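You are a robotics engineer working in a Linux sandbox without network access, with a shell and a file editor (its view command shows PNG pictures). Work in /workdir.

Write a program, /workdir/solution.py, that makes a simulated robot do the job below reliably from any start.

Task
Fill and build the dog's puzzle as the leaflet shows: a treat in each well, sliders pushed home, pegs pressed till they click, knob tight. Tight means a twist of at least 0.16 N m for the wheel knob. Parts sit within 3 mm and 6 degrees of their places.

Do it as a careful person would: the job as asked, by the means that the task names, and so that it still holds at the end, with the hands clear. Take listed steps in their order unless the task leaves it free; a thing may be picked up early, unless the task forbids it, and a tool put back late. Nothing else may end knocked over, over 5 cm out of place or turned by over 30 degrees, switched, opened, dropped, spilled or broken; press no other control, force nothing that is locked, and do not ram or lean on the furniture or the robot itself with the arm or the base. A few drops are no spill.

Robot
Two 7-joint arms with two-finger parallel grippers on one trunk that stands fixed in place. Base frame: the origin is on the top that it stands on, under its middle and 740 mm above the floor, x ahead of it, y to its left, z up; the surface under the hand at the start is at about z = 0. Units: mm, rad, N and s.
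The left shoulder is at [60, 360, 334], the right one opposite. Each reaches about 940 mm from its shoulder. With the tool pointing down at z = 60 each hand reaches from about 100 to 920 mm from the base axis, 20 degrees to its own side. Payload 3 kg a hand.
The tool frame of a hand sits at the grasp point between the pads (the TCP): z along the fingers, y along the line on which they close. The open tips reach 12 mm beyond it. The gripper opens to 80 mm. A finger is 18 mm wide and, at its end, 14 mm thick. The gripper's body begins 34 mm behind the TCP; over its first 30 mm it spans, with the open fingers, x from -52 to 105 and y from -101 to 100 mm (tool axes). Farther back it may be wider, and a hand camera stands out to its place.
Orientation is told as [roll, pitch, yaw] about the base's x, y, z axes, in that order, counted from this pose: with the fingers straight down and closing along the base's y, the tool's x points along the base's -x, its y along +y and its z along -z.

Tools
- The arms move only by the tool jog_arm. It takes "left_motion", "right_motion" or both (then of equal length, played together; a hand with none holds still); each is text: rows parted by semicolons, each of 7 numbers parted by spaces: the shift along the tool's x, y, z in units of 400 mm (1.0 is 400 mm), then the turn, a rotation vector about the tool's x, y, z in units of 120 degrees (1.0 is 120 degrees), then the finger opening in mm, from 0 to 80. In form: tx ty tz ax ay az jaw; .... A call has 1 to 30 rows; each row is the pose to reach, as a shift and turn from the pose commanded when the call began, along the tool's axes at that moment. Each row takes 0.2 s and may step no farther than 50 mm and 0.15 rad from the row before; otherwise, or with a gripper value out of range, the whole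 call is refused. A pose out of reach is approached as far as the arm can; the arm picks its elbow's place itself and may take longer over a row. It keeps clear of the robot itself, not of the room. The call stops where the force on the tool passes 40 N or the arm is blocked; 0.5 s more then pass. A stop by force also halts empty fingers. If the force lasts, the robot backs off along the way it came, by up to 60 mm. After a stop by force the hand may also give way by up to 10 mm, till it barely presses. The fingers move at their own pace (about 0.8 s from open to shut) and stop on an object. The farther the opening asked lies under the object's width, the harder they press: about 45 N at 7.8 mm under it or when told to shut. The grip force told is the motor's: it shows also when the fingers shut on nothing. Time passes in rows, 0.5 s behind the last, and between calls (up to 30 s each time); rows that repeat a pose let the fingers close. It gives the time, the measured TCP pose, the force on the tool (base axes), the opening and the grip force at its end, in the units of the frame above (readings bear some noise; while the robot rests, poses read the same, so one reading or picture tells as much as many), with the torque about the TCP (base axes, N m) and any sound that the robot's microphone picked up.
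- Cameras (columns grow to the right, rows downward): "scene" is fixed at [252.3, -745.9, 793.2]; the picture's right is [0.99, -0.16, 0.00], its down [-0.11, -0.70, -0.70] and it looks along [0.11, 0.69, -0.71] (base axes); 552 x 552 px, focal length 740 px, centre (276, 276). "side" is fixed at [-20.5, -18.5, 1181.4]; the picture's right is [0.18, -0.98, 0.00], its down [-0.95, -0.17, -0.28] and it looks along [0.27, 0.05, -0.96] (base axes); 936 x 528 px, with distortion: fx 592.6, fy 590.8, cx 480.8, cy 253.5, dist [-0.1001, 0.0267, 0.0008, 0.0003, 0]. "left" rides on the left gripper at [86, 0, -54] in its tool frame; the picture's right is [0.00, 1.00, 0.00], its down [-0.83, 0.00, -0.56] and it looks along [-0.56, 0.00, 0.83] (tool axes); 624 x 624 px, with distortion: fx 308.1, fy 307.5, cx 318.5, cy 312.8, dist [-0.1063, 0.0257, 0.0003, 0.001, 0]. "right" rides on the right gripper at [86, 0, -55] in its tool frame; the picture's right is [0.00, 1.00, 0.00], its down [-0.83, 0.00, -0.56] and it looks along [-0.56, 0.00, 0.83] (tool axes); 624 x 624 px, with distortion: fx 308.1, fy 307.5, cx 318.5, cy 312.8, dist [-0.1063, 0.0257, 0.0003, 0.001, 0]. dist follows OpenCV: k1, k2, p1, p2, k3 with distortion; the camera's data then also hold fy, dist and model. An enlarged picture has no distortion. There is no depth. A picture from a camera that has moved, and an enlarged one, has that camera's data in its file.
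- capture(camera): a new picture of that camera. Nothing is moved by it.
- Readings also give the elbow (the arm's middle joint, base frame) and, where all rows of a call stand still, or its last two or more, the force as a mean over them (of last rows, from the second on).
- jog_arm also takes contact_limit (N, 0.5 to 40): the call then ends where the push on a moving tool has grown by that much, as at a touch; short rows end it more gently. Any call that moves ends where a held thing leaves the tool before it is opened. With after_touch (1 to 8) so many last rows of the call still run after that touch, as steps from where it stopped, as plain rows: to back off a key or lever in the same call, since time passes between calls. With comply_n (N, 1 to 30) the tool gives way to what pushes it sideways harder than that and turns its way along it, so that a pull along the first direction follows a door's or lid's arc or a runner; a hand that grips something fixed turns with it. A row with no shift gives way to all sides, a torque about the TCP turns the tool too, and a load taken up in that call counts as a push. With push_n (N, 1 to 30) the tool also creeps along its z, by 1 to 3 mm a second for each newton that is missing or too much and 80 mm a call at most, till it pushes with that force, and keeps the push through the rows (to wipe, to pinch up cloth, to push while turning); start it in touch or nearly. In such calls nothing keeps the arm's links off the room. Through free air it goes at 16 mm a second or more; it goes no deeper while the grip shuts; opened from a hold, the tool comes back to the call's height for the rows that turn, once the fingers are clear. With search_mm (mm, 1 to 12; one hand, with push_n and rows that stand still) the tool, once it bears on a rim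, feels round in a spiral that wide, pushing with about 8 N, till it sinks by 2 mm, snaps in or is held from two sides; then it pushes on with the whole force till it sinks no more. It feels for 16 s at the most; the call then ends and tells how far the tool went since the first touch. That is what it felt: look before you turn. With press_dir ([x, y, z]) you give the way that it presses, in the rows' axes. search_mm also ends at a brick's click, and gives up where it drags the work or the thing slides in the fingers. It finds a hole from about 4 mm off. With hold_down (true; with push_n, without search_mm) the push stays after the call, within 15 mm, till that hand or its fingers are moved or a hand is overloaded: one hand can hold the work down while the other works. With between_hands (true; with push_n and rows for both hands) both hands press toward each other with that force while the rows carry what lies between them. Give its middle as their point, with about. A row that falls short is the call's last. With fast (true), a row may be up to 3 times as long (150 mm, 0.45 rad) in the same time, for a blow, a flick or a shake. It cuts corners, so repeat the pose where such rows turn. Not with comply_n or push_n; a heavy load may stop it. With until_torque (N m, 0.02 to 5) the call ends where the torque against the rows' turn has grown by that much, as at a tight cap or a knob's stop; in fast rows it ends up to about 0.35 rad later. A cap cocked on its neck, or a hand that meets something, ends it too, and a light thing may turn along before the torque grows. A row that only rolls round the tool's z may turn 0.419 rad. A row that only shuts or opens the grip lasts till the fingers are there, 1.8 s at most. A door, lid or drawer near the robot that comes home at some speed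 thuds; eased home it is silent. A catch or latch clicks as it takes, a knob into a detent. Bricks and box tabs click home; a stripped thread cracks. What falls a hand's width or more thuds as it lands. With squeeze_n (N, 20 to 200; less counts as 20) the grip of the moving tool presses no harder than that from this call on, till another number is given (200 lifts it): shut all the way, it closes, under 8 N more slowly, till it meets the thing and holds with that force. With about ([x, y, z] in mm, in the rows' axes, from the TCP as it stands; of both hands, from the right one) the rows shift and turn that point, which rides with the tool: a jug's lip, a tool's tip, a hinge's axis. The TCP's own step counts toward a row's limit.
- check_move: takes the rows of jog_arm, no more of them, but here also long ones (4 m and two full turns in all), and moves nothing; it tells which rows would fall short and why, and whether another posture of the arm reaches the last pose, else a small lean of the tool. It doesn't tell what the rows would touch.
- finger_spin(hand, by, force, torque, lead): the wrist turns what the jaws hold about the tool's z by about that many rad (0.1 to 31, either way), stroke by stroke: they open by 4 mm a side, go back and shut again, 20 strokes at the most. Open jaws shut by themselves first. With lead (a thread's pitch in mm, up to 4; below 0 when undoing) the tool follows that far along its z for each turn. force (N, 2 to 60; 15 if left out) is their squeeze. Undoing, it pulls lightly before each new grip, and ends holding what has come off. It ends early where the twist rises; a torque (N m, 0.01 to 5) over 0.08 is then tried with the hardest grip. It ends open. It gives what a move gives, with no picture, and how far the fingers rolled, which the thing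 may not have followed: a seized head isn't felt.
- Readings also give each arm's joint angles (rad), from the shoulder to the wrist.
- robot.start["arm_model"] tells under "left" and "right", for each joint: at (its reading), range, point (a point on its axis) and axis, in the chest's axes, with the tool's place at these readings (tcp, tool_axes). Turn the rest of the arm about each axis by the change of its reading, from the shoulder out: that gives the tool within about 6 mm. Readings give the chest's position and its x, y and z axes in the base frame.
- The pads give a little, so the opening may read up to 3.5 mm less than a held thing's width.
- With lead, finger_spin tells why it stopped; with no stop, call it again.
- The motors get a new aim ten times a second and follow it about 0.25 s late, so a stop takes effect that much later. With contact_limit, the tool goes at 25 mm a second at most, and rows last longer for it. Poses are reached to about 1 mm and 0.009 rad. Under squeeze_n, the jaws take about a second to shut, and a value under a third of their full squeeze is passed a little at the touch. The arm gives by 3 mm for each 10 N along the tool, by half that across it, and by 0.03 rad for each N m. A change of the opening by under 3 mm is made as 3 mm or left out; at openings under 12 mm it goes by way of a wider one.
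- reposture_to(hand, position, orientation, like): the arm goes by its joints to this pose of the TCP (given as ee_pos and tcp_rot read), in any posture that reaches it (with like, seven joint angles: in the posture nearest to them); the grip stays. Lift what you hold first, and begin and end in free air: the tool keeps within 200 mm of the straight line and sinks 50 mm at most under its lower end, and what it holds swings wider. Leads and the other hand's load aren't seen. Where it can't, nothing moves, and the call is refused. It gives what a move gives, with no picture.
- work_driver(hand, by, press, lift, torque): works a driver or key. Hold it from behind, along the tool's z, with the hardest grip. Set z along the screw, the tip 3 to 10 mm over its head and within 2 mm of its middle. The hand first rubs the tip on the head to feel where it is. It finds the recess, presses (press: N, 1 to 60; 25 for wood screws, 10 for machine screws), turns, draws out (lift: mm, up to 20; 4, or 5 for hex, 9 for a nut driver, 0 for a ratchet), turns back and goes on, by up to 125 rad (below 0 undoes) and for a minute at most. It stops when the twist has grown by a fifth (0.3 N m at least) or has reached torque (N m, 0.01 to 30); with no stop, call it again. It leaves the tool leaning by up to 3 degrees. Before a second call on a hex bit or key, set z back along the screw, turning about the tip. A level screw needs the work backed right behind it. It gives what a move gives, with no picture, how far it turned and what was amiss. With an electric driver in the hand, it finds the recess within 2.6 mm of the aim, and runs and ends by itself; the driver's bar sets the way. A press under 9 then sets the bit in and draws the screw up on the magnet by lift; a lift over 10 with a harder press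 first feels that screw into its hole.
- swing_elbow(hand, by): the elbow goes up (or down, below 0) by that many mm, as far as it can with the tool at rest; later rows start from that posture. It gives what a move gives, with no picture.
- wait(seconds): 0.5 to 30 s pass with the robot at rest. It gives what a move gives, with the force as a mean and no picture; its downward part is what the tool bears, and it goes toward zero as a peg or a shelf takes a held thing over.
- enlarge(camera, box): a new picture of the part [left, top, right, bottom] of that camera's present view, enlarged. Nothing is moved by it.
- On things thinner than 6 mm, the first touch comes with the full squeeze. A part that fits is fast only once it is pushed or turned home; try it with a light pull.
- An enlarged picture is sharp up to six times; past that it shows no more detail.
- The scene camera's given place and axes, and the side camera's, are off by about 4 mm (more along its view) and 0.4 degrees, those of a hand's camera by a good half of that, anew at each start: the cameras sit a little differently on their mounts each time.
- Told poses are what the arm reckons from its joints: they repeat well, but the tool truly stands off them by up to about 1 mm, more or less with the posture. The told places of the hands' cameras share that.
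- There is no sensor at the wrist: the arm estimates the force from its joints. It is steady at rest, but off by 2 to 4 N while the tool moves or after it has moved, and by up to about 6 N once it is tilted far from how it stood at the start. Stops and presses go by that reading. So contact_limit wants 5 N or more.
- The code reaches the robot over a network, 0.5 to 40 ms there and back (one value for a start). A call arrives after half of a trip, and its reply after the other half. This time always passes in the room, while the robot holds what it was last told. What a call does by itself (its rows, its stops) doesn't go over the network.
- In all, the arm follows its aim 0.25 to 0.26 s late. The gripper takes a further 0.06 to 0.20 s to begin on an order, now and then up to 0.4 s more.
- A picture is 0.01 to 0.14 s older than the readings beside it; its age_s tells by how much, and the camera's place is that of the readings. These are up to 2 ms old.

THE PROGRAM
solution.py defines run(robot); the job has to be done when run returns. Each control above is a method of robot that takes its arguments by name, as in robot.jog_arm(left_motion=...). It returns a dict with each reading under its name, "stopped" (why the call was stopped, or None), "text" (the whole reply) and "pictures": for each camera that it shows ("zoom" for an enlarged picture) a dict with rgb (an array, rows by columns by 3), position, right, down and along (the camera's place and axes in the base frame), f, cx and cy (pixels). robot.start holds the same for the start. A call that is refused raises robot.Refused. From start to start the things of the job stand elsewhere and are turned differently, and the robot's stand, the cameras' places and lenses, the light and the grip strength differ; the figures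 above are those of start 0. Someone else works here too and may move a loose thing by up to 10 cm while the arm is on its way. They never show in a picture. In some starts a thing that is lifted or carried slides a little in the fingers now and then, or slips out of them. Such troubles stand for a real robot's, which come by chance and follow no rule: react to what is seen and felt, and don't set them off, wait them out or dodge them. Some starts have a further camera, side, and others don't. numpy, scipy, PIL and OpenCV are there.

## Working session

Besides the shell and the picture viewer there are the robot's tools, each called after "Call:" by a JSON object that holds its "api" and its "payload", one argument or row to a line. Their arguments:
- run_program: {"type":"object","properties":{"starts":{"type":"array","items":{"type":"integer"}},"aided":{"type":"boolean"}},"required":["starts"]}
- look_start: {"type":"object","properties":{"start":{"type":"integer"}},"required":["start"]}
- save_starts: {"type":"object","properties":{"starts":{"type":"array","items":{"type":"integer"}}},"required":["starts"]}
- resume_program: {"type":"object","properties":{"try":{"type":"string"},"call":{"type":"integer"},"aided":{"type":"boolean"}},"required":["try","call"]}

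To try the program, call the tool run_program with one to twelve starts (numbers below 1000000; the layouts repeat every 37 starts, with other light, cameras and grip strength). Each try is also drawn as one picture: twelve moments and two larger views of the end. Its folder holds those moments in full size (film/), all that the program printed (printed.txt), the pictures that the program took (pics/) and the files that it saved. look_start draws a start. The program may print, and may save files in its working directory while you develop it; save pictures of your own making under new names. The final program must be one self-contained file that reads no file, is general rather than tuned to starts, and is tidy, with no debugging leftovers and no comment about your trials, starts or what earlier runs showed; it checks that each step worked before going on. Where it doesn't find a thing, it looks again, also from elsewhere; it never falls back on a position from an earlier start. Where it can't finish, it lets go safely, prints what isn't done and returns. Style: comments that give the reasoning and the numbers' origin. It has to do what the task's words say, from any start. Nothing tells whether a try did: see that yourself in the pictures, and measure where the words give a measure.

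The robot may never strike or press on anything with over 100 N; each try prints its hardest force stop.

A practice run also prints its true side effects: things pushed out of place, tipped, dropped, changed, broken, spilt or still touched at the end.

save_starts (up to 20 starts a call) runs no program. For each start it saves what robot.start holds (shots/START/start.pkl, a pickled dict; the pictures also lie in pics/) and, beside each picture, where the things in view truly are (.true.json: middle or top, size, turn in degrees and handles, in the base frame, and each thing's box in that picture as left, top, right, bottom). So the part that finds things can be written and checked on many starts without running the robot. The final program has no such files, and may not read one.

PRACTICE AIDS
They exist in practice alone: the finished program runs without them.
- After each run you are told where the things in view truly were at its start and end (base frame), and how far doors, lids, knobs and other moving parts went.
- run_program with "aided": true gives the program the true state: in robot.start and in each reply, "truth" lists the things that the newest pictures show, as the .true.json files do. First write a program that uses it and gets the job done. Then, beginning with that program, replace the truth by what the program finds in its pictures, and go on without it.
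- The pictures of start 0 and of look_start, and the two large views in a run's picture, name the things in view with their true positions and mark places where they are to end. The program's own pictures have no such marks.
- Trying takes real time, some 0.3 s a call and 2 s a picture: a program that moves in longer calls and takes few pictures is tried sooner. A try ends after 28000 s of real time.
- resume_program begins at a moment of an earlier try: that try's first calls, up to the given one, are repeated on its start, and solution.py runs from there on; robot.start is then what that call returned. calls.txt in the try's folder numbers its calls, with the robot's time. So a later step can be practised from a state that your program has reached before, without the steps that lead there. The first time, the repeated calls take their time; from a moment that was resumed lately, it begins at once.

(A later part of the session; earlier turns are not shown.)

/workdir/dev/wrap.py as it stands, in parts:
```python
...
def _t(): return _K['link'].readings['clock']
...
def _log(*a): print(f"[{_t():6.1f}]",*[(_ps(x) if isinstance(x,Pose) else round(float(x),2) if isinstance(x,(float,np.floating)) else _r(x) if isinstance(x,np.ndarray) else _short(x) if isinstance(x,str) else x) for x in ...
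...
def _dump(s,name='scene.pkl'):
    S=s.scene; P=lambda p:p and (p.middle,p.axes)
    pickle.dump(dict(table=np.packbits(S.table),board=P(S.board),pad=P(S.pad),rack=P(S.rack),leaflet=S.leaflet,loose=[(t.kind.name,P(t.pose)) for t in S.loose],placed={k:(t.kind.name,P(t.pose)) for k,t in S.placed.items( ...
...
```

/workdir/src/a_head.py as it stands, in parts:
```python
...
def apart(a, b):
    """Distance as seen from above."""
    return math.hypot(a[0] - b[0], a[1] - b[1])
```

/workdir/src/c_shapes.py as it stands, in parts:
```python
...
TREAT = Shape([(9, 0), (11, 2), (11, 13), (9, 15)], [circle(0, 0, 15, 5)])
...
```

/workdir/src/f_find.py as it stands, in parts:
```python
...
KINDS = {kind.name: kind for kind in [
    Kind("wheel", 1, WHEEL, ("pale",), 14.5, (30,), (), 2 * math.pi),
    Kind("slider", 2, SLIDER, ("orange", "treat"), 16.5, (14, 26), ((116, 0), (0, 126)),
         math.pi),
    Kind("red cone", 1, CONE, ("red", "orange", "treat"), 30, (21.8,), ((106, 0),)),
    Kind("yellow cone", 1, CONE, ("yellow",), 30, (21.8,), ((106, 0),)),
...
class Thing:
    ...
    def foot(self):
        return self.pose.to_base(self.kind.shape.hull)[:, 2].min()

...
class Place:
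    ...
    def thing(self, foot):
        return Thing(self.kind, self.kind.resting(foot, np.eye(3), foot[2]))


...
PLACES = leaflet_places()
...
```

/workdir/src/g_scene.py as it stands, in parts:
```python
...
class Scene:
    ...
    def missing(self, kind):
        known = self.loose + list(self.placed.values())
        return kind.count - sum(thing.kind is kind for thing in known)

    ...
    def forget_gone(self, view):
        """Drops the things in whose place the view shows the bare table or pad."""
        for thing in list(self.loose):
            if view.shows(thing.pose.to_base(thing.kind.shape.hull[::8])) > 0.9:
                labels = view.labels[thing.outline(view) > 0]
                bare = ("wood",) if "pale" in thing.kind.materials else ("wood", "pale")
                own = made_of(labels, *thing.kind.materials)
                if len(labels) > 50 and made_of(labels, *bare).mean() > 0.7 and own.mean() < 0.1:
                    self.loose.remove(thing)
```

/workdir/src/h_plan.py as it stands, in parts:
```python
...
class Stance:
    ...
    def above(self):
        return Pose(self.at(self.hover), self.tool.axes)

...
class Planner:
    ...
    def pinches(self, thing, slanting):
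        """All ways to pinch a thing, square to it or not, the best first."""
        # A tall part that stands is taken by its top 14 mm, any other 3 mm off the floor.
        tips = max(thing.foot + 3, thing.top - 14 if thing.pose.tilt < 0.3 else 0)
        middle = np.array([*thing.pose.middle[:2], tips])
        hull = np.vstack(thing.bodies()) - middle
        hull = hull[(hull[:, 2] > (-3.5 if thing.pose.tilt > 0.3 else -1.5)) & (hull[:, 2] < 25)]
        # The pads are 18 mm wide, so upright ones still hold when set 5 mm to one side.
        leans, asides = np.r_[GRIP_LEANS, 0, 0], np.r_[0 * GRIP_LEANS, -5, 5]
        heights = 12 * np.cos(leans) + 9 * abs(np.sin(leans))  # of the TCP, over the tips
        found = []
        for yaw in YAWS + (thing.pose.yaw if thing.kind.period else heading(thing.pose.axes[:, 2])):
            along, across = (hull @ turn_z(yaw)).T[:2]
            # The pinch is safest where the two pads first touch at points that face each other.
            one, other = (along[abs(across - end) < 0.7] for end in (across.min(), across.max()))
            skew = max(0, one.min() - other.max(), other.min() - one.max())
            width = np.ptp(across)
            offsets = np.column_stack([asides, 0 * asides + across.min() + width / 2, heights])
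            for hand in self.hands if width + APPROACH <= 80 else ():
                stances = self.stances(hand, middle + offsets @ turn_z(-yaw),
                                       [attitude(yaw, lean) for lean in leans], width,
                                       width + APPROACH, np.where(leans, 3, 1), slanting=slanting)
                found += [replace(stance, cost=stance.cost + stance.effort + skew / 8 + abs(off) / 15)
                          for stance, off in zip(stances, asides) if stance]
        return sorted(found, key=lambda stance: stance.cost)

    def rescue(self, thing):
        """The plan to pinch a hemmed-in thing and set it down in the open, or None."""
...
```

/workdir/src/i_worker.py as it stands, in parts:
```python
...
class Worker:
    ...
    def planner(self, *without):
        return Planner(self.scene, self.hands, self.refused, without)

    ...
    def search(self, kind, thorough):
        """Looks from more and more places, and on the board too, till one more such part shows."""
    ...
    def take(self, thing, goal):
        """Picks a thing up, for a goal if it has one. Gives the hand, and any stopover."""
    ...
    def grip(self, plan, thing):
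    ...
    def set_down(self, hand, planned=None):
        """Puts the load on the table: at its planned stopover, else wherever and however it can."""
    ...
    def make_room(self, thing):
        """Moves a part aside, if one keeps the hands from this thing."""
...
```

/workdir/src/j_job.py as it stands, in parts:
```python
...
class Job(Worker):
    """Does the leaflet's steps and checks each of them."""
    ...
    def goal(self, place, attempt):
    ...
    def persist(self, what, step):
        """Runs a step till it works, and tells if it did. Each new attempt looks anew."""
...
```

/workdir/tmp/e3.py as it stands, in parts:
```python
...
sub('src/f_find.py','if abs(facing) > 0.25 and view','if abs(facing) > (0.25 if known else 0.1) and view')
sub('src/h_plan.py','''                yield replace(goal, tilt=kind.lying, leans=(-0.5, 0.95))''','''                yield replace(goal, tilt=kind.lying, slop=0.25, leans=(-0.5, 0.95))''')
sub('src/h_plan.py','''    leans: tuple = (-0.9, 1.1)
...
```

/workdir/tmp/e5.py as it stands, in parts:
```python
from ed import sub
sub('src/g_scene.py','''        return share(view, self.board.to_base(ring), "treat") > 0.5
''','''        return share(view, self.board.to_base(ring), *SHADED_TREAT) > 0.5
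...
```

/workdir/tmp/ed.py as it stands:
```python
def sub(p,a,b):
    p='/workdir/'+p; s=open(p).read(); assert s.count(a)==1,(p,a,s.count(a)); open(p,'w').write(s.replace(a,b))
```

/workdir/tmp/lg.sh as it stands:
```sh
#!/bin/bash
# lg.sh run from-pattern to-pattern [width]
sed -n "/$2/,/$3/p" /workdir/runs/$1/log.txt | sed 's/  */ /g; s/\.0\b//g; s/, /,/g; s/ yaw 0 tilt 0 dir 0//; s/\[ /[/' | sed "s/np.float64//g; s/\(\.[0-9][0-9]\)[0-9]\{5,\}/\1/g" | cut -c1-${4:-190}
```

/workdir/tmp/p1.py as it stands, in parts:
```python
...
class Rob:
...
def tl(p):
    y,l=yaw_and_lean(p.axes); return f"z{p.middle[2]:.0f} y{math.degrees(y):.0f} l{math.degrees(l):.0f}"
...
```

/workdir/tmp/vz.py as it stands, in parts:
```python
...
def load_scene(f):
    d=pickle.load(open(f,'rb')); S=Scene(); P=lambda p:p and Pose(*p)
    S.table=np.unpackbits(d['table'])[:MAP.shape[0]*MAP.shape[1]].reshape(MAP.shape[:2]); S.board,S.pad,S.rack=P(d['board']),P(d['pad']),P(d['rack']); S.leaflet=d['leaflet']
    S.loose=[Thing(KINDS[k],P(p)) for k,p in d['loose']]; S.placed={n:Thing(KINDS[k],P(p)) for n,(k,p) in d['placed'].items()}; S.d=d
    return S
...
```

```bash
cd /workdir/tmp; python3 - <<'E'
from ed import sub
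sub('src/h_plan.py',"hull = hull[(hull[:, 2] > (-3.5 if thing.pose.tilt > 0.3 else -1.5)) & (hull[:, 2] < 25)]","hull = hull[(hull[:, 2] > -1.5) & (hull[:, 2] < 25)]  # what the pads can meet")
sub('src/h_plan.py','''                found += [replace(stance, cost=stance.cost + stance.effort + skew / 8 + abs(off) / 15)
                          for stance, off in zip(stances, asides) if stance]
''','''                found += [replace(stance, cost=stance.cost + stance.effort + charge)
                          for stance, charge in zip(stances, skew / 8 + abs(asides) / 15) if stance]
''')
sub('src/g_scene.py','''                bare = ("wood",) if "pale" in thing.kind.materials else ("wood", "pale")
''','''                on_pad = thing.foot > 3 and "pale" not in thing.kind.materials
                bare = ("wood", "pale") if on_pad else ("wood",)  # an arm in the way is pale, too
''')
E
cat > p2.py <<'E'
from p1 import *
for run,n,f,pos in (('028_start11',11,'scene.pkl',(207,-414)),('028_start12',12,'scene_treat_8.pkl',(75,-4)),('028_start6',6,'scene.pkl',(79,-205))):
    job=Job(Rob(n)); S=job.scene=load_scene(f'/workdir/runs/{run}/{f}')
    th=min(S.loose,key=lambda t:apart(t.pose.middle,pos)); print(run,th.kind.name,th.pose.middle.round())
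    for k in range(14):
        t0=time.process_time(); p=job.planner(th).rescue(th)
        if not p: print('none',time.process_time()-t0); break
        print(f"  {p.cost:.1f} {p.grip.hand.name} {tl(p.grip.tool)} w{p.grip.width:.0f} slant {p.grip.slanting} above {p.grip.above.middle.round()} {p.stop.foot.round()} {time.process_time()-t0:.1f}s")
        job.refused.append(p.grip)
E
python3 p2.py
cat > ../dev/t_cramp.py <<'E'

def MAIN(robot):
    job=Job(robot); job.persist("look",job.get_bearings); S=job.scene
    for kind in KINDS.values():
        for _ in range(S.missing(kind)): job.search(kind,True)
    _dump(job); print('missing',{k.name:S.missing(k) for k in KINDS.values() if S.missing(k)})
    def near(t):
        p=t.pose.middle; d=min(apart(p,(60,360)),apart(p,(60,-360)))
        return min(d-(135 if t.kind.shape is TREAT and t.pose.tilt<0.3 else 185),apart(p,(0,0))-(135 if t.kind.shape is TREAT else 175))
    for kind,pos in [(t.kind,t.pose.middle.copy()) for t in sorted(S.loose,key=near) if near(t)<0][:4]:
        place=next(p for p in PLACES if p.kind is kind); t0=_t()
        def step(a):
            _log('====',kind.name,pos,'attempt',a)
            if job.active.load: job.set_down(job.active); return
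            if S.missing(kind)>0 and a: job.search(kind,False)
            t=min((t for t in S.loose if t.kind is kind),key=lambda t:apart(t.pose.middle,pos),default=None)
            if t is None or apart(t.pose.middle,pos)>100: return
            try: hand,stop=job.take(t,job.goal(place,a))
            except Impasse:
                job.make_room(t); raise
            job.set_down(hand,stop)
        ok=job.persist(kind.name,step); print(kind.name,pos.round(),'OK' if ok else 'FAILED',f'{_t()-t0:.0f}s')
E
cd ..; dev/build.sh dev/wrap.py dev/t_cramp.py
```

```text
028_start11 slider [ 206. -413.   13.]
  2.5 left z24 y167 l-0 w27 slant False above [ 206. -413.   84.] [ 411. -279.    0.] 0.4s
  5.2 right z27 y2 l50 w25 slant False above [ 206. -413.   87.] [ 411. -279.    0.] 0.4s
  4.1 left z26 y-163 l-15 w22 slant False above [ 206. -413.   86.] [ 411. -279.    0.] 0.5s
  3.9 left z24 y137 l-0 w26 slant False above [ 206. -413.  135.] [ 411. -279.    0.] 0.4s
  4.5 left z27 y17 l30 w22 slant False above [ 206. -413.   87.] [ 411. -279.    0.] 0.4s
  6.4 right z27 y32 l50 w17 slant False above [ 206. -413.   87.] [ 411. -279.    0.] 0.5s
  6.1 left z27 y32 l50 w17 slant False above [ 206. -413.   87.] [ 411. -279.    0.] 0.4s
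  5.0 left z27 y-148 l-28 w17 slant False above [ 206. -413.   87.] [ 411. -279.    0.] 0.4s
  2.5 left z24 y167 l-0 w27 slant True above [ 206. -413.   84.] [ 411. -279.    0.] 1.1s
  5.0 right z27 y2 l50 w25 slant True above [ 277. -411.   87.] [ 411. -279.    0.] 1.1s
  6.1 right z27 y32 l50 w17 slant True above [ 267. -376.   87.] [ 411. -279.    0.] 1.1s
  4.1 left z26 y-163 l-15 w22 slant True above [ 221. -409.   86.] [ 411. -279.    0.] 1.2s
  3.9 left z24 y137 l-0 w26 slant True above [ 206. -413.  135.] [ 411. -279.    0.] 1.3s
  4.5 left z27 y17 l30 w22 slant True above [ 239. -403.   87.] [ 411. -279.    0.] 1.3s
028_start12 treat [75. -6.  8.]
  4.1 left z18 y-15 l42 w22 slant True above [129. -21.  79.] [249.  21.   0.] 0.8s
  3.5 right z18 y-0 l42 w22 slant True above [131.  -6.  79.] [249.  21.   0.] 0.8s
  5.4 left z18 y-0 l55 w22 slant True above [161.  -6.  78.] [249.  21.   0.] 0.8s
  4.6 right z18 y-15 l55 w22 slant True above [158. -28.  78.] [249.  21.   0.] 0.8s
  6.3 left z18 y180 l-28 w22 slant True above [110.  -6.  83.] [249.  21.   0.] 0.8s
  6.3 right z18 y180 l-28 w22 slant True above [110.  -6.  83.] [249.  21.   0.] 0.7s
none 0.756184686000001
028_start6 yellow cone [  79. -205.   20.]
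  2.6 right z41 y60 l55 w22 slant False above [  79. -205.  101.] [ 390. -255.    0.] 0.3s
  2.9 right z41 y30 l55 w22 slant False above [  79. -205.  101.] [ 390. -255.    0.] 0.3s
  3.5 left z41 y30 l55 w22 slant False above [  79. -205.  101.] [ 390. -255.    0.] 0.3s
  3.5 left z42 y-90 l-28 w22 slant False above [  79. -205.  102.] [ 390. -255.    0.] 0.3s
  4.1 left z42 y45 l42 w22 slant False above [  79. -205.  102.] [ 390. -255.    0.] 0.3s
  4.1 left z42 y30 l30 w22 slant False above [  79. -205.  102.] [ 390. -255.    0.] 0.2s
  4.0 left z41 y-105 l-15 w22 slant False above [  79. -205.  101.] [ 390. -255.    0.] 0.2s
  4.0 left z41 y-135 l-15 w22 slant False above [  79. -205.  101.] [ 390. -255.    0.] 0.2s
  3.8 left z39 y-120 l-0 w22 slant False above [  82. -201.   99.] [ 390. -255.    0.] 0.2s
  4.8 left z42 y-150 l-28 w22 slant False above [  79. -205.  102.] [ 390. -255.    0.] 0.2s
  5.1 left z42 y-120 l-28 w22 slant False above [  79. -205.  102.] [ 390. -255.    0.] 0.2s
  4.7 left z39 y-90 l-0 w22 slant False above [  79. -200.   99.] [ 390. -255.    0.] 0.3s
  5.9 left z42 y90 l30 w22 slant False above [  79. -205.  102.] [ 390. -255.    0.] 0.2s
  2.4 right z41 y60 l55 w22 slant True above [ 122. -131.  101.] [ 390. -255.    0.] 0.9s
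```

Call:
{"api": "run_program", "payload": {
  "starts": [11,12,35,23,21,6,15,13],
  "aided": true
}}

```text
start 11: the program ran to its end; ended at 75 s after 95 calls; force stops 0; side effects: none; picture: runs/029_start11/film.png
truly, at the start (base frame, mm): puzzle board middle [315.0, -123.0, 37.0], turned 3.0 degrees; round dog treat middle [404.0, 251.0, 8.0], turned 121.0 degrees; round dog treat middle [575.0, 119.0, 8.0], turned 7.0 degrees; round dog treat middle [140.0, 57.0, 8.0], turned 105.0 degrees; round dog treat middle [146.0, 220.0, 8.0], turned 129.0 degrees; round dog treat middle [476.0, 221.0, 12.0], turned 30.0 degrees; round dog treat middle [206.0, 238.0, 8.0], turned 78.0 degrees; round dog treat middle [307.0, 96.0, 16.0], turned 73.0 degrees; round dog treat middle [446.0, 22.0, 8.0], turned -24.0 degrees; window wheel middle [469.0, 123.0, 11.0], turned -98.0 degrees; wheel collar middle [458.0, 216.0, 5.0], turned -110.0 degrees; puzzle slider middle [207.0, -414.0, 14.0], turned 138.0 degrees; puzzle slider middle [233.0, -324.0, 14.0], turned -68.0 degrees; red cone middle [494.0, -531.0, 21.0], turned 40.0 degrees; yellow cone middle [210.0, -502.0, 21.0], turned -68.0 degrees; blue cone middle [310.0, -496.0, 21.0], turned 107.0 degrees
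truly, at the end (base frame, mm): puzzle board middle [315.0, -123.0, 37.0], turned 3.0 degrees; round dog treat middle [404.0, 251.0, 8.0], turned 121.0 degrees; round dog treat middle [575.0, 119.0, 8.0], turned 7.0 degrees; round dog treat middle [140.0, 57.0, 8.0], turned 105.0 degrees; round dog treat middle [476.0, 221.0, 12.0], turned 30.0 degrees; round dog treat middle [206.0, 238.0, 8.0], turned 78.0 degrees; round dog treat middle [307.0, 96.0, 16.0], turned 73.0 degrees; round dog treat middle [446.0, 22.0, 8.0], turned -24.0 degrees; window wheel middle [469.0, 123.0, 11.0], turned -98.0 degrees; wheel collar middle [458.0, 216.0, 5.0], turned -110.0 degrees; puzzle slider middle [412.0, -279.0, 14.0], turned 30.0 degrees; puzzle slider middle [328.0, -290.0, 14.0], turned -30.0 degrees; red cone middle [494.0, -531.0, 21.0], turned 40.0 degrees; yellow cone middle [210.0, -502.0, 21.0], turned -68.0 degrees; blue cone middle [310.0, -496.0, 21.0], turned 107.0 degrees; wheel knob middle [205.0, 174.0, 10.0], turned 22.0 degrees
missing {}
slider [ 206. -413.   13.] OK 18s
slider [ 233. -323.   13.] OK 21s
 t 74.5

start 12: the program ran to its end; ended at 173 s after 391 calls; force stops 0; side effects: none; picture: runs/029_start12/film.png
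truly, at the start (base frame, mm): puzzle board middle [362.0, -133.0, 37.0], turned 1.0 degrees; round dog treat middle [190.0, 191.0, 8.0], turned -71.0 degrees; round dog treat middle [175.0, 302.0, 8.0], turned 35.0 degrees; round dog treat middle [507.0, 234.0, 8.0], turned 95.0 degrees; round dog treat middle [461.0, 207.0, 8.0], turned 52.0 degrees; round dog treat middle [334.0, 24.0, 8.0], turned -19.0 degrees; round dog treat middle [75.0, -4.0, 8.0], turned -90.0 degrees; round dog treat middle [134.0, -38.0, 8.0], turned 33.0 degrees; round dog treat middle [122.0, 250.0, 8.0], turned 5.0 degrees; window wheel middle [499.0, 72.0, 11.0], turned -75.0 degrees; wheel collar middle [468.0, 290.0, 5.0], turned 116.0 degrees; puzzle slider middle [619.0, -409.0, 14.0], turned 113.0 degrees; puzzle slider middle [546.0, -292.0, 14.0], turned -58.0 degrees; red cone middle [300.0, -463.0, 21.0], turned -5.0 degrees; yellow cone middle [167.0, -543.0, 21.0], turned -30.0 degrees; blue cone middle [417.0, -459.0, 21.0], turned 51.0 degrees
truly, at the end (base frame, mm): puzzle board middle [362.0, -133.0, 37.0], turned 1.0 degrees; round dog treat middle [190.0, 191.0, 8.0], turned -71.0 degrees; round dog treat middle [423.0, 252.0, 8.0], turned -145.0 degrees; round dog treat middle [507.0, 234.0, 8.0], turned 95.0 degrees; round dog treat middle [461.0, 207.0, 8.0], turned 52.0 degrees; round dog treat middle [334.0, 24.0, 8.0], turned -19.0 degrees; round dog treat middle [252.0, 20.0, 8.0], turned -18.0 degrees; round dog treat middle [134.0, -38.0, 8.0], turned 33.0 degrees; round dog treat middle [432.0, 150.0, 8.0], turned 95.0 degrees; window wheel middle [499.0, 72.0, 11.0], turned -75.0 degrees; wheel collar middle [468.0, 290.0, 5.0], turned 116.0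 degrees; puzzle slider middle [619.0, -409.0, 14.0], turned 113.0 degrees; puzzle slider middle [546.0, -292.0, 14.0], turned -58.0 degrees; red cone middle [300.0, -463.0, 21.0], turned -5.0 degrees; blue cone middle [417.0, -459.0, 21.0], turned 51.0 degrees; wheel knob middle [538.0, 344.0, 10.0], turned -100.0 degrees
missing {}
treat [76. -4.  8.] OK 20s
peg: no hand gets a close view
peg: no hand gets a close view
peg: the left hand can't come down there
peg: no hand gets a close view
peg: no hand gets a close view
peg: no hand gets a close view
peg: no hand gets a close view
peg: no hand gets a close view
peg: no hand gets a close view
peg: no hand gets a close view
peg: no hand gets a close view
peg: no hand gets a close view
peg [ 141. -257.    9.] FAILED 44s
treat [123. 250.   8.] OK 53s
treat [176. 302.   8.] OK 23s
 t 172.4

start 35: the program ran to its end; ended at 78 s after 136 calls; force stops 0; side effects: none; picture: runs/029_start35/film.png
truly, at the start (base frame, mm): puzzle board middle [370.0, 167.0, 37.0], turned -85.0 degrees; round dog treat middle [184.0, 442.0, 8.0], turned -33.0 degrees; round dog treat middle [234.0, 634.0, 8.0], turned 161.0 degrees; round dog treat middle [291.0, 677.0, 8.0], turned 102.0 degrees; round dog treat middle [425.0, 513.0, 8.0], turned -30.0 degrees; round dog treat middle [479.0, 574.0, 11.0], turned -116.0 degrees; round dog treat middle [377.0, 631.0, 8.0], turned -35.0 degrees; round dog treat middle [141.0, 501.0, 8.0], turned -33.0 degrees; round dog treat middle [640.0, 613.0, 8.0], turned 95.0 degrees; window wheel middle [570.0, 476.0, 11.0], turned -93.0 degrees; wheel collar middle [497.0, 563.0, 5.0], turned 134.0 degrees; puzzle slider middle [185.0, 128.0, 14.0], turned -11.0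 degrees; puzzle slider middle [366.0, -42.0, 14.0], turned -5.0 degrees; red cone middle [84.0, -39.0, 21.0], turned -20.0 degrees; yellow cone middle [566.0, 17.0, 21.0], turned 136.0 degrees; blue cone middle [186.0, -121.0, 21.0], turned -131.0 degrees
truly, at the end (base frame, mm): puzzle board middle [370.0, 167.0, 37.0], turned -85.0 degrees; round dog treat middle [184.0, 442.0, 8.0], turned -33.0 degrees; round dog treat middle [234.0, 634.0, 8.0], turned 161.0 degrees; round dog treat middle [291.0, 677.0, 8.0], turned 102.0 degrees; round dog treat middle [425.0, 513.0, 8.0], turned -30.0 degrees; round dog treat middle [479.0, 574.0, 11.0], turned -116.0 degrees; round dog treat middle [377.0, 631.0, 8.0], turned -35.0 degrees; round dog treat middle [141.0, 501.0, 8.0], turned -33.0 degrees; round dog treat middle [640.0, 613.0, 8.0], turned 95.0 degrees; window wheel middle [570.0, 476.0, 11.0], turned -93.0 degrees; wheel collar middle [497.0, 563.0, 5.0], turned 134.0 degrees; puzzle slider middle [185.0, 128.0, 14.0], turned -11.0 degrees; puzzle slider middle [366.0, -42.0, 14.0], turned -5.0 degrees; red cone middle [84.0, -39.0, 21.0], turned -20.0 degrees; yellow cone middle [566.0, 17.0, 21.0], turned 136.0 degrees; blue cone middle [186.0, -121.0, 21.0], turned -131.0 degrees
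missing {}
red cone: the red cone is no longer where it was seen
red cone: the red cone is no longer where it was seen
red cone: the red cone is no longer where it was seen
red cone: the red cone is no longer where it was seen
red cone: the red cone is no longer where it was seen
red cone: the red cone is no longer where it was seen
red cone: the red cone is no longer where it was seen
red cone: the red cone is no longer where it was seen
red cone: the red cone is no longer where it was seen
red cone: the red cone is no longer where it was seen
red cone: the red cone is no longer where it was seen
red cone: the red cone is no longer where it was seen
red cone [ 86. -37.  20.] FAILED 42s
 t 78.5

start 23: the program ran to its end; ended at 207 s after 481 calls; force stops 0; side effects: none; picture: runs/029_start23/film.png
truly, at the start (base frame, mm): puzzle board middle [338.0, -80.0, 37.0], turned -90.0 degrees; round dog treat middle [97.0, 253.0, 8.0], turned -160.0 degrees; round dog treat middle [48.0, 228.0, 8.0], turned -2.0 degrees; round dog treat middle [480.0, 32.0, 8.0], turned 154.0 degrees; round dog treat middle [180.0, -1.0, 8.0], turned 58.0 degrees; round dog treat middle [246.0, 420.0, 8.0], turned -5.0 degrees; round dog treat middle [241.0, 314.0, 16.0], turned -14.0 degrees; round dog treat middle [327.0, 273.0, 16.0], turned -139.0 degrees; round dog treat middle [400.0, 213.0, 8.0], turned -144.0 degrees; window wheel middle [485.0, 344.0, 11.0], turned 139.0 degrees; wheel collar middle [181.0, 130.0, 5.0], turned 154.0 degrees; puzzle slider middle [496.0, -129.0, 14.0], turned 2.0 degrees; puzzle slider middle [216.0, -301.0, 14.0], turned 111.0 degrees; red cone middle [491.0, -335.0, 21.0], turned -62.0 degrees; yellow cone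 middle [146.0, -519.0, 21.0], turned 76.0 degrees; blue cone middle [270.0, -391.0, 21.0], turned -79.0 degrees
truly, at the end (base frame, mm): puzzle board middle [338.0, -80.0, 37.0], turned -90.0 degrees; round dog treat middle [97.0, 253.0, 8.0], turned -160.0 degrees; round dog treat middle [403.0, 137.0, 8.0], turned 89.0 degrees; round dog treat middle [480.0, 32.0, 8.0], turned 154.0 degrees; round dog treat middle [180.0, -1.0, 8.0], turned 58.0 degrees; round dog treat middle [246.0, 420.0, 8.0], turned -5.0 degrees; round dog treat middle [241.0, 314.0, 16.0], turned -14.0 degrees; round dog treat middle [327.0, 273.0, 16.0], turned -139.0 degrees; round dog treat middle [400.0, 213.0, 8.0], turned -144.0 degrees; window wheel middle [485.0, 344.0, 11.0], turned 139.0 degrees; wheel collar middle [181.0, 130.0, 5.0], turned 154.0 degrees; puzzle slider middle [496.0, -129.0, 14.0], turned 2.0 degrees; puzzle slider middle [336.0, -314.0, 14.0], turned 150.0 degrees; red cone middle [491.0, -335.0, 21.0], turned -62.0 degrees; yellow cone middle [408.0, -492.0, 21.0], turned 121.0 degrees; blue cone middle [270.0, -391.0, 21.0], turned -79.0 degrees
missing {}
treat: no hand gets a close view
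treat: no hand gets a close view
treat: no hand gets a close view
treat: no hand gets a close view
treat: no hand gets a close view
treat: no hand gets a close view
treat: no hand gets a close view
treat: no hand gets a close view
treat: no hand gets a close view
treat: no hand gets a close view
treat: no hand gets a close view
treat: no hand gets a close view
treat [ 95. 251.   8.] FAILED 5s
slider [ 215. -305.   13.] OK 123s
yellow cone [ 144. -523.   20.] OK 22s
treat [ 48. 227.   8.] OK 22s
 t 207.0

start 21: the program ran to its end; ended at 94 s after 111 calls; force stops 0; side effects: none; picture: runs/029_start21/film.png
truly, at the start (base frame, mm): puzzle board middle [400.0, 171.0, 37.0], turned -89.0 degrees; round dog treat middle [497.0, 376.0, 8.0], turned 12.0 degrees; round dog treat middle [397.0, 531.0, 16.0], turned -121.0 degrees; round dog treat middle [348.0, 449.0, 16.0], turned -152.0 degrees; round dog treat middle [132.0, 568.0, 8.0], turned -59.0 degrees; round dog treat middle [201.0, 487.0, 8.0], turned 57.0 degrees; round dog treat middle [171.0, 288.0, 8.0], turned 78.0 degrees; round dog treat middle [568.0, 436.0, 8.0], turned 125.0 degrees; round dog treat middle [498.0, 431.0, 8.0], turned -80.0 degrees; window wheel middle [681.0, 439.0, 11.0], turned -131.0 degrees; wheel collar middle [322.0, 643.0, 5.0], turned 57.0 degrees; puzzle slider middle [555.0, 218.0, 14.0], turned -56.0 degrees; puzzle slider middle [120.0, -11.0, 14.0], turned -57.0 degrees; red cone middle [398.0, -98.0, 21.0], turned 52.0 degrees; yellow cone middle [252.0, -57.0, 21.0], turned -32.0 degrees; blue cone middle [310.0, -287.0, 21.0], turned 14.0 degrees
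truly, at the end (base frame, mm): puzzle board middle [400.0, 171.0, 37.0], turned -89.0 degrees; round dog treat middle [497.0, 376.0, 8.0], turned 12.0 degrees; round dog treat middle [397.0, 531.0, 16.0], turned -121.0 degrees; round dog treat middle [348.0, 449.0, 16.0], turned -152.0 degrees; round dog treat middle [132.0, 568.0, 8.0], turned -59.0 degrees; round dog treat middle [201.0, 487.0, 8.0], turned 57.0 degrees; round dog treat middle [248.0, 65.0, 8.0], turned 2.0 degrees; round dog treat middle [568.0, 436.0, 8.0], turned 125.0 degrees; round dog treat middle [498.0, 431.0, 8.0], turned -80.0 degrees; window wheel middle [681.0, 439.0, 11.0], turned -131.0 degrees; wheel collar middle [322.0, 643.0, 5.0], turned 57.0 degrees; puzzle slider middle [555.0, 218.0, 14.0], turned -56.0 degrees; puzzle slider middle [419.0, -233.0, 14.0], turned -150.0 degrees; red cone middle [398.0, -98.0, 21.0], turned 52.0 degrees; yellow cone middle [252.0, -57.0, 21.0], turned -32.0 degrees; blue cone middle [310.0, -287.0, 21.0], turned 14.0 degrees
missing {}
slider [120. -10.  13.] OK 18s
treat: the right hand can't come down there
treat [171. 290.   8.] OK 32s
 t 93.7

start 6: the program ran to its end; ended at 57 s after 67 calls; force stops 0; side effects: none; picture: runs/029_start6/film.png
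truly, at the start (base frame, mm): puzzle board middle [388.0, 70.0, 37.0], turned -90.0 degrees; round dog treat middle [326.0, 361.0, 16.0], turned 22.0 degrees; round dog treat middle [219.0, 375.0, 8.0], turned 18.0 degrees; round dog treat middle [540.0, 472.0, 8.0], turned 0.0 degrees; round dog treat middle [456.0, 305.0, 8.0], turned -104.0 degrees; round dog treat middle [198.0, 186.0, 8.0], turned -55.0 degrees; round dog treat middle [530.0, 528.0, 8.0], turned 10.0 degrees; round dog treat middle [558.0, 24.0, 8.0], turned -110.0 degrees; round dog treat middle [210.0, 116.0, 8.0], turned -8.0 degrees; window wheel middle [634.0, 409.0, 11.0], turned -168.0 degrees; wheel collar middle [535.0, 75.0, 5.0], turned -146.0 degrees; puzzle slider middle [203.0, -25.0, 14.0], turned -21.0 degrees; puzzle slider middle [278.0, -180.0, 14.0], turned 93.0 degrees; red cone middle [383.0, -344.0, 21.0], turned -120.0 degrees; yellow cone middle [79.0, -205.0, 21.0], turned 22.0 degrees; blue cone middle [572.0, -44.0, 21.0], turned 106.0 degrees
truly, at the end (base frame, mm): puzzle board middle [388.0, 70.0, 37.0], turned -90.0 degrees; round dog treat middle [326.0, 361.0, 16.0], turned 22.0 degrees; round dog treat middle [219.0, 375.0, 8.0], turned 18.0 degrees; round dog treat middle [540.0, 472.0, 8.0], turned 0.0 degrees; round dog treat middle [456.0, 305.0, 8.0], turned -104.0 degrees; round dog treat middle [198.0, 186.0, 8.0], turned -55.0 degrees; round dog treat middle [530.0, 528.0, 8.0], turned 10.0 degrees; round dog treat middle [558.0, 24.0, 8.0], turned -110.0 degrees; round dog treat middle [210.0, 116.0, 8.0], turned -8.0 degrees; window wheel middle [634.0, 409.0, 11.0], turned -168.0 degrees; wheel collar middle [535.0, 75.0, 5.0], turned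 -146.0 degrees; puzzle slider middle [203.0, -25.0, 14.0], turned -21.0 degrees; puzzle slider middle [278.0, -180.0, 14.0], turned 93.0 degrees; red cone middle [383.0, -344.0, 21.0], turned -120.0 degrees; yellow cone middle [381.0, -195.0, 21.0], turned -23.0 degrees; blue cone middle [572.0, -44.0, 21.0], turned 106.0 degrees
missing {}
yellow cone [  79. -205.   20.] OK 19s
 t 56.7

start 15: the program ran to its end; ended at 33 s after 45 calls; force stops 0; side effects: none; picture: runs/029_start15/film.png
truly, at the start (base frame, mm): puzzle board middle [381.0, -137.0, 37.0], turned -89.0 degrees; round dog treat middle [375.0, 136.0, 16.0], turned 127.0 degrees; round dog treat middle [438.0, 258.0, 8.0], turned -173.0 degrees; round dog treat middle [564.0, 45.0, 8.0], turned -114.0 degrees; round dog treat middle [139.0, 171.0, 8.0], turned 158.0 degrees; round dog treat middle [205.0, 57.0, 8.0], turned -65.0 degrees; round dog treat middle [193.0, -48.0, 8.0], turned 127.0 degrees; round dog treat middle [631.0, 122.0, 8.0], turned -139.0 degrees; round dog treat middle [114.0, 214.0, 8.0], turned 92.0 degrees; window wheel middle [472.0, 138.0, 11.0], turned 175.0 degrees; wheel collar middle [195.0, 10.0, 5.0], turned 161.0 degrees; puzzle slider middle [331.0, -352.0, 14.0], turned -105.0 degrees; puzzle slider middle [128.0, -168.0, 14.0], turned -94.0 degrees; red cone middle [559.0, -356.0, 21.0], turned -30.0 degrees; yellow cone middle [413.0, -465.0, 21.0], turned 128.0 degrees; blue cone middle [302.0, -534.0, 21.0], turned -162.0 degrees
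truly, at the end (base frame, mm): puzzle board middle [381.0, -137.0, 37.0], turned -89.0 degrees; round dog treat middle [375.0, 136.0, 16.0], turned 127.0 degrees; round dog treat middle [438.0, 258.0, 8.0], turned -173.0 degrees; round dog treat middle [564.0, 45.0, 8.0], turned -114.0 degrees; round dog treat middle [139.0, 171.0, 8.0], turned 158.0 degrees; round dog treat middle [205.0, 57.0, 8.0], turned -65.0 degrees; round dog treat middle [631.0, 122.0, 8.0], turned -139.0 degrees; round dog treat middle [114.0, 214.0, 8.0], turned 92.0 degrees; window wheel middle [472.0, 138.0, 11.0], turned 175.0 degrees; wheel collar middle [195.0, 10.0, 5.0], turned 161.0 degrees; puzzle slider middle [331.0, -352.0, 14.0], turned -105.0 degrees; red cone middle [559.0, -356.0, 21.0], turned -30.0 degrees; yellow cone middle [413.0, -465.0, 21.0], turned 128.0 degrees; blue cone middle [302.0, -534.0, 21.0], turned -162.0 degrees; wheel knob middle [495.0, 278.0, 10.0], turned 80.0 degrees; stop peg middle [547.0, -75.0, 9.0], turned -42.0 degrees
missing {}
 t 33.2

start 13: the program ran to its end; ended at 50 s after 67 calls; force stops 0; side effects: none; picture: runs/029_start13/film.png
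truly, at the start (base frame, mm): puzzle board middle [417.0, -146.0, 37.0], turned -86.0 degrees; round dog treat middle [504.0, 165.0, 8.0], turned -109.0 degrees; round dog treat middle [200.0, 47.0, 8.0], turned -28.0 degrees; round dog treat middle [503.0, 73.0, 8.0], turned -175.0 degrees; round dog treat middle [496.0, 206.0, 8.0], turned -176.0 degrees; round dog treat middle [142.0, -53.0, 11.0], turned 94.0 degrees; round dog treat middle [229.0, 117.0, 8.0], turned 100.0 degrees; round dog treat middle [186.0, 240.0, 8.0], turned 52.0 degrees; round dog treat middle [296.0, 265.0, 16.0], turned -82.0 degrees; window wheel middle [600.0, 311.0, 11.0], turned 141.0 degrees; wheel collar middle [155.0, -69.0, 5.0], turned -57.0 degrees; puzzle slider middle [155.0, -569.0, 14.0], turned -134.0 degrees; puzzle slider middle [279.0, -381.0, 14.0], turned -75.0 degrees; red cone middle [376.0, -348.0, 21.0], turned -7.0 degrees; yellow cone middle [204.0, -168.0, 21.0], turned -157.0 degrees; blue cone middle [415.0, -440.0, 21.0], turned -62.0 degrees
truly, at the end (base frame, mm): puzzle board middle [417.0, -146.0, 37.0], turned -86.0 degrees; round dog treat middle [504.0, 165.0, 8.0], turned -109.0 degrees; round dog treat middle [200.0, 47.0, 8.0], turned -28.0 degrees; round dog treat middle [503.0, 73.0, 8.0], turned -175.0 degrees; round dog treat middle [496.0, 206.0, 8.0], turned -176.0 degrees; round dog treat middle [146.0, -58.0, 8.0], turned 99.0 degrees; round dog treat middle [229.0, 117.0, 8.0], turned 100.0 degrees; round dog treat middle [186.0, 240.0, 8.0], turned 52.0 degrees; round dog treat middle [296.0, 265.0, 16.0], turned -82.0 degrees; window wheel middle [600.0, 311.0, 11.0], turned 141.0 degrees; wheel collar middle [228.0, -43.0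, 5.0], turned -27.0 degrees; puzzle slider middle [155.0, -569.0, 14.0], turned -134.0 degrees; puzzle slider middle [279.0, -381.0, 14.0], turned -75.0 degrees; red cone middle [376.0, -348.0, 21.0], turned -7.0 degrees; yellow cone middle [204.0, -168.0, 21.0], turned -157.0 degrees; blue cone middle [415.0, -440.0, 21.0], turned -62.0 degrees
missing {}
collar [153. -69.   4.] OK 16s
 t 49.9
```

```bash
cd /workdir; tmp/lg.sh 029_start35 '==== red cone .* attempt 0' '==== red cone .* attempt 2' 200 | grep -v -E ' check ' | head -20; echo; tmp/lg.sh 029_start12 '==== peg .* attempt 0' '==== peg .* attempt 3' 170 | grep -v -E ' plan ' | awk '/ check /{c=$0; sub(/.*\(row [0-9]+: /,"",c); next} {print $0 " :: " substr(c,1,70); c=""}' | head -50
```

```text
[36.6] ==== red cone [85.8,-37,20.5] attempt 0
[36.6] plan red cone [85.8,-37,20.5] -> ((2.2),'left',None) 0.1s
[40.5] approach left [87.9,-39.1,38.9] yaw -45 lean 30 hover 98.89 cost 1.67 ok q [0.6,0.3,0.7,2.4,0.1,0.9,0.5]
[40.5] locate v28 red cone [85.8,-37,20.5] -> None 0.4s
red cone: the red cone is no longer where it was seen
[42] ==== red cone [85.8,-37,20.5] attempt 1
[42] search red cone False
[42] locate v30 red cone [81,-39,20.5] -> [83.9,-38.4,20.5] 0.85 0.68 [([84,-39,21],-20,0)] 0.3s
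[42] plan red cone [83.9,-38.4,20.5] -> ((2.42),'left',None) 0.1s
[43.4] approach left [86,-40.5,38.9] yaw -45 lean 30 hover 135 cost 1.89 ok q [0.6,0.2,0.8,2.4,0.2,1,0.5]
[43.4] locate v32 red cone [83.9,-38.4,20.5] -> [84.4,-39.1,20.5] 0.8 0.57 [([84,-39,21],-20,0)] 0.4s
[43.4] plan red cone [84.4,-39.1,20.5] -> ((2.17),'left',None) 0.1s
[44.9] approach left [85.9,-41.7,38.9] yaw -60 lean 30 hover 98.89 cost 1.64 ok q [0.7,0.4,0.8,2.4,-0.1,1,0.4]
[44.9] locate v34 red cone [84.4,-39.1,20.5] -> None 0.3s
red cone: the red cone is no longer where it was seen
[46.3] ==== red cone [85.8,-37,20.5] attempt 2

[52.6] ==== peg [140.7,-256.8,9] attempt 0 :: 
[56.4] untwist left [0.3,-0.2,0.4,2.5,1,1,1.1] :: the arm would meet the robot's body; short by 5 mm and 0 rad; no clear
[57.9] call reposture_to left {'position': [417.73,-59.96,462.47],'orientation': [-0.49,0.69,0.68]} at [418.1,-59.8,462.5] F [0.3,1.7,1.4] q3 0.38 :: 
[59.3] call reposture_to left {'position': [418.82,-90.39,668.66],'orientation': [-0.91,0.53,0.40]} at [418.9,-91,668.8] F [1.5,2.7,3] q3 0.37 :: 
[60.6] call reposture_to left {'position': [352.79,-78.73,870.38],'orientation': [-1.23,0.30,0.23]} at [352.5,-78.4,870.7] F [-0.2,0,5.5] q3 0.39 :: 
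[62.7] call reposture_to left {'position': [540.06,249.05,902.84],'orientation': [-1.34,0.38,0.82]} at [540.2,247.5,902.2] F [1.7,0.9,8.9] q3 -0.02 :: 
[63.9] call reposture_to left {'position': [523.04,243.89,815.34],'orientation': [-0.91,-0.06,0.65]} at [523,243.2,814.8] F [2.6,-0.6,3.9] q3 -0.01 :: 
[65.1] call reposture_to left {'position': [488.64,285.68,734.28],'orientation': [-0.41,-0.20,0.29]} at [489.3,284.2,734.9] F [0.5,0.6,1.4] q3 -0.01 :: 
[67.1] call reposture_to left {'position': [432.90,355.69,684.33],'orientation': [-0.00,-3.43e-05,-0.01]} at [433.2,355.9,684.2] F [0.7,1.3,0.2] q3 -0.02 :: 
[67.1] untwisted [0,-0.4,-0,1.5,-0,2,0] :: 
[67.1] approach left [141.1,-256.9,17.8] yaw -104 lean -28 hover 77.82 cost 4.1 REFUSED q [0,-0.4,-0,1.5,-0,2,0] :: the arm would meet the robot's body; short by 6 mm and 0.017 rad; no c
[67.1] approach left [141.4,-257.2,16.9] yaw -119 lean -15 hover 135 cost 4.07 REFUSED q [0,-0.4,-0,1.5,-0,2,0] :: the arm would meet the other arm; short by 15 mm and 0.017 rad; no cle
[67.1] approach left [141,-257.9,20.7] yaw 16 lean 42 hover 135 cost 5.74 REFUSED q [0,-0.4,-0,1.5,-0,2,0] :: the arm would meet the robot's body; short by 4 mm and 0 rad; no clear
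[67.1] approach left [141.1,-256.9,17.8] yaw -104 lean -28 hover 77.82 cost 4.06 REFUSED q [0,-0.4,-0,1.5,-0,2,0] :: the arm would meet the robot's body; short by 8 mm and 0 rad; no clear
[67.1] approach left [141.4,-257.2,16.9] yaw -119 lean -15 hover 135 cost 4.07 REFUSED q [0,-0.4,-0,1.5,-0,2,0] :: the arm would meet the robot's body; short by 56 mm and 0 rad; no clea
peg: no hand gets a close view :: 
[67.1] ==== peg [140.7,-256.8,9] attempt 1 :: 
[67.1] approach left [141.1,-256.9,17.8] yaw -104 lean -28 hover 77.82 cost 4.06 REFUSED q [0,-0.4,-0,1.5,-0,2,0] :: the arm would meet the robot's body; short by 6 mm and 0.017 rad; no c
[67.1] approach left [141.4,-257.2,16.9] yaw -119 lean -15 hover 135 cost 4.07 REFUSED q [0,-0.4,-0,1.5,-0,2,0] :: the arm would meet the other arm; short by 15 mm and 0.017 rad; no cle
[67.1] approach left [141,-257.9,20.7] yaw 16 lean 42 hover 135 cost 5.74 REFUSED q [0,-0.4,-0,1.5,-0,2,0] :: the arm would meet the robot's body; short by 4 mm and 0 rad; no clear
[67.1] approach left [141.1,-256.9,17.8] yaw -104 lean -28 hover 77.82 cost 4.06 REFUSED q [0,-0.4,-0,1.5,-0,2,0] :: the arm would meet the robot's body; short by 8 mm and 0 rad; no clear
[67.1] approach left [141.4,-257.2,16.9] yaw -119 lean -15 hover 135 cost 4.07 REFUSED q [0,-0.4,-0,1.5,-0,2,0] :: the arm would meet the robot's body; short by 56 mm and 0 rad; no clea
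peg: no hand gets a close view :: 
[78] ==== peg [140.7,-256.8,9] attempt 2 :: 
[78] approach left [141.1,-256.9,17.8] yaw -104 lean -28 hover 77.82 cost 4.23 REFUSED q [-0.4,-0.5,-0.5,2.4,-0.2,1.1,0.2] :: the arm would meet the robot's body; short by 3 mm and 0 rad; no clear
[78] approach left [141.4,-257.2,16.9] yaw -119 lean -15 hover 135 cost 4.3 REFUSED q [-0.4,-0.5,-0.5,2.4,-0.2,1.1,0.2] :: the arm would meet the other arm; short by 10 mm and 0.017 rad; no cle
[78] approach left [141,-257.9,20.7] yaw 16 lean 42 hover 135 cost 6.01 REFUSED q [-0.4,-0.5,-0.5,2.4,-0.2,1.1,0.2] :: the arm would meet the other arm; short by 113 mm and 0 rad; no clear 
[83.9] approach left [141.1,-256.9,17.8] yaw -104 lean -28 hover 77.82 cost 4.23 ok q [0.9,0.6,0.5,2.3,0.2,-0.1,-0.7] :: 
[83.9] locate v33 peg [140.7,-256.8,9] -> [139.6,-259.8,9] yaw 90.4 tilt 90 dir 0 0.77 0.45 [] 0.3s :: 
[88.8] call jog_arm left {'contact_limit': 8} left hand out of reach,approached as far as the arm can: row 11 (row 11: the arm would meet the robot's body; short by 3 mm  :: 
peg: the left hand can't come down there :: 
[90.3] ==== peg [140.7,-256.8,9] attempt 3 :: 
```

```bash
cd /workdir; cat > tmp/lg2.sh <<'E'
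#!/bin/bash
/workdir/tmp/lg.sh "$1" "$2" "$3" 420 | grep -v -E ' plan |board \[' | awk '/ check /{c=$0; sub(/.*\(row [0-9]+: /,"",c); gsub(/the arm would meet /,"",c); gsub(/no clear posture reaches the last pose from here/,"NONE",c); gsub(/it does with the tool turned by/,"turn",c); gsub(/ rad about the base axes/,"",c); next} {sub(/ q \[.*/,""); print substr($0,1,150) (c?" :: " substr(c,1,90):""); c=""}'
E
chmod +x tmp/lg2.sh; tmp/lg2.sh 029_start23 '==== treat .* attempt 0' '==== treat .* attempt 1' | head -24; echo;  tmp/lg2.sh 029_start23 '==== slider .* attempt 0' '==== yellow' | grep -v reposture | head -50
```

```text
[35] ==== treat [95.2,251.2,7.5] attempt 0
[35] approach left [97.7,246.9,19.3] yaw -60 lean 55 hover 79.26 cost 2.15 REFUSED :: the robot's body; short by 5 mm and 0.017 rad; NONE; turn [0.105,0.192,0.157])
[35] approach left [95.2,246.3,21.3] yaw -90 lean 55 hover 135 cost 2.88 REFUSED :: the robot's body; short by 8 mm and 0.035 rad; NONE; turn [0,0.157,0.209])
[40.4] approach right [98.7,247.7,19.3] yaw -45 lean 55 hover 79.26 cost 3.89 REFUSED :: the robot's body; short by 17 mm and 0.035 rad; NONE; turn [0.052,0.209,0.157])
[40.4] approach left [95.2,251.2,17.6] yaw -60 lean 50 hover 135 cost 3.68 REFUSED :: the robot's body; short by 19 mm and 0 rad; NONE; turn [0.105,0.192,0.14])
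[40.4] approach left [95.2,251.2,17.6] yaw -90 lean 50 hover 135 cost 4.5 REFUSED :: the robot's body; short by 20 mm and 0 rad; NONE; turn [0.192,0.122,0.14])
[40.4] approach right [95.2,251.2,18.1] yaw -45 lean 55 hover 135 cost 4.4 REFUSED :: the robot's body; short by 11 mm and 0 rad; NONE; turn [0.052,0.209,0.157])
treat: no hand gets a close view
[40.4] ==== treat [95.2,251.2,7.5] attempt 1
[185.4] ==== treat [47.9,227.4,7.5] attempt 0
[192.1] approach left [49.1,223,19.6] yaw -75 lean 50 hover 79.61 cost 2.42 ok
[192.1] locate v39 treat [47.9,227.4,7.5] -> [47.9,227.9,7.5] 0.89 0.98 [([48,228,8],-2,0)] 0.2s
[196.5] lower left err [-0.8,-0.5,-0.1] F [-0.7,0.9,-0.2]
[198.8] grip treat gap 19.9 load [-6,0,11.4] 
[198.8] set_down
[202.6] approach left [406.7,139.3,20] yaw 15 lean 50 hover 79.98 cost 1.47 ok
[202.6] load v41 [-5.7,0.1,11.9] change [0.3,0.1,0.5] [-0,0,0] score [0.95,0.94,0.95] base [401.7,138,67.8] yaw 90.1 tilt 0 dir 180 [([401,138,68],89,
[205.1] lower left err [-0,-0.5,0.1] F [-0.3,1.4,0.1]
[207] locate v43 treat [402,137.5,7.5] -> [402.2,137.7,7.5] 0.92 0.97 [([403,137,8],89,0)] 0.2s
treat [48. 227. 8.] OK 22s
[207] end

[40.4] ==== slider [215.1,-304.5,13.2] attempt 0
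[149.8] approach left [215.1,-304.5,22.5] yaw -159 lean -0 hover 82.5 cost 2 ok :: the other arm; short by 23 mm and 0.052 rad; another posture of the arm reaches the last p
[149.8] locate v27 slider [215.1,-304.5,13.2] -> [216.1,-301.2,13.2] yaw 111.2 tilt 0 dir 0 0.76 0.98 [([216,-301,14],111,0)] 0.3s
[153.8] lower left err [0.2,0.3,0.4] F [0.3,-0.8,0.5]
[156.2] grip slider gap 13.3 load [-0.3,0,9.5] 
[156.2] set_down
[157.2] call swing_elbow left {'by': 74.70} left hand out of reach,approached as far as the arm can: row 1 at [216.4,-300.7,92.7] F [0.6,-0.4,0.9] q3 
[158.4] approach left [336.1,-314.8,23.3] yaw -120 lean -0 hover 83.3 cost 0 ok
[158.4] load v29 [-0.2,-0.3,9.7] change [0.1,-0.3,0.1] [0,0,0] score [0.68,0.69,0.71] base [335.6,-315.3,74.1] yaw 150.3 tilt 0 dir 105 [([336,-315,75
[161.1] lower left err [0.5,0.8,-0.5] F [0.3,-1.2,0.2]
[163.5] locate v31 slider [336.5,-314.2,13.2] -> [336.6,-314.2,13.2] yaw 150.2 tilt 0 dir 0 0.68 0.76 [([336,-314,14],150,0)] 0.5s
slider [215. -305. 13.] OK 123s
[163.5] ==== yellow cone [143.9,-522.6,20.5] attempt 0
```

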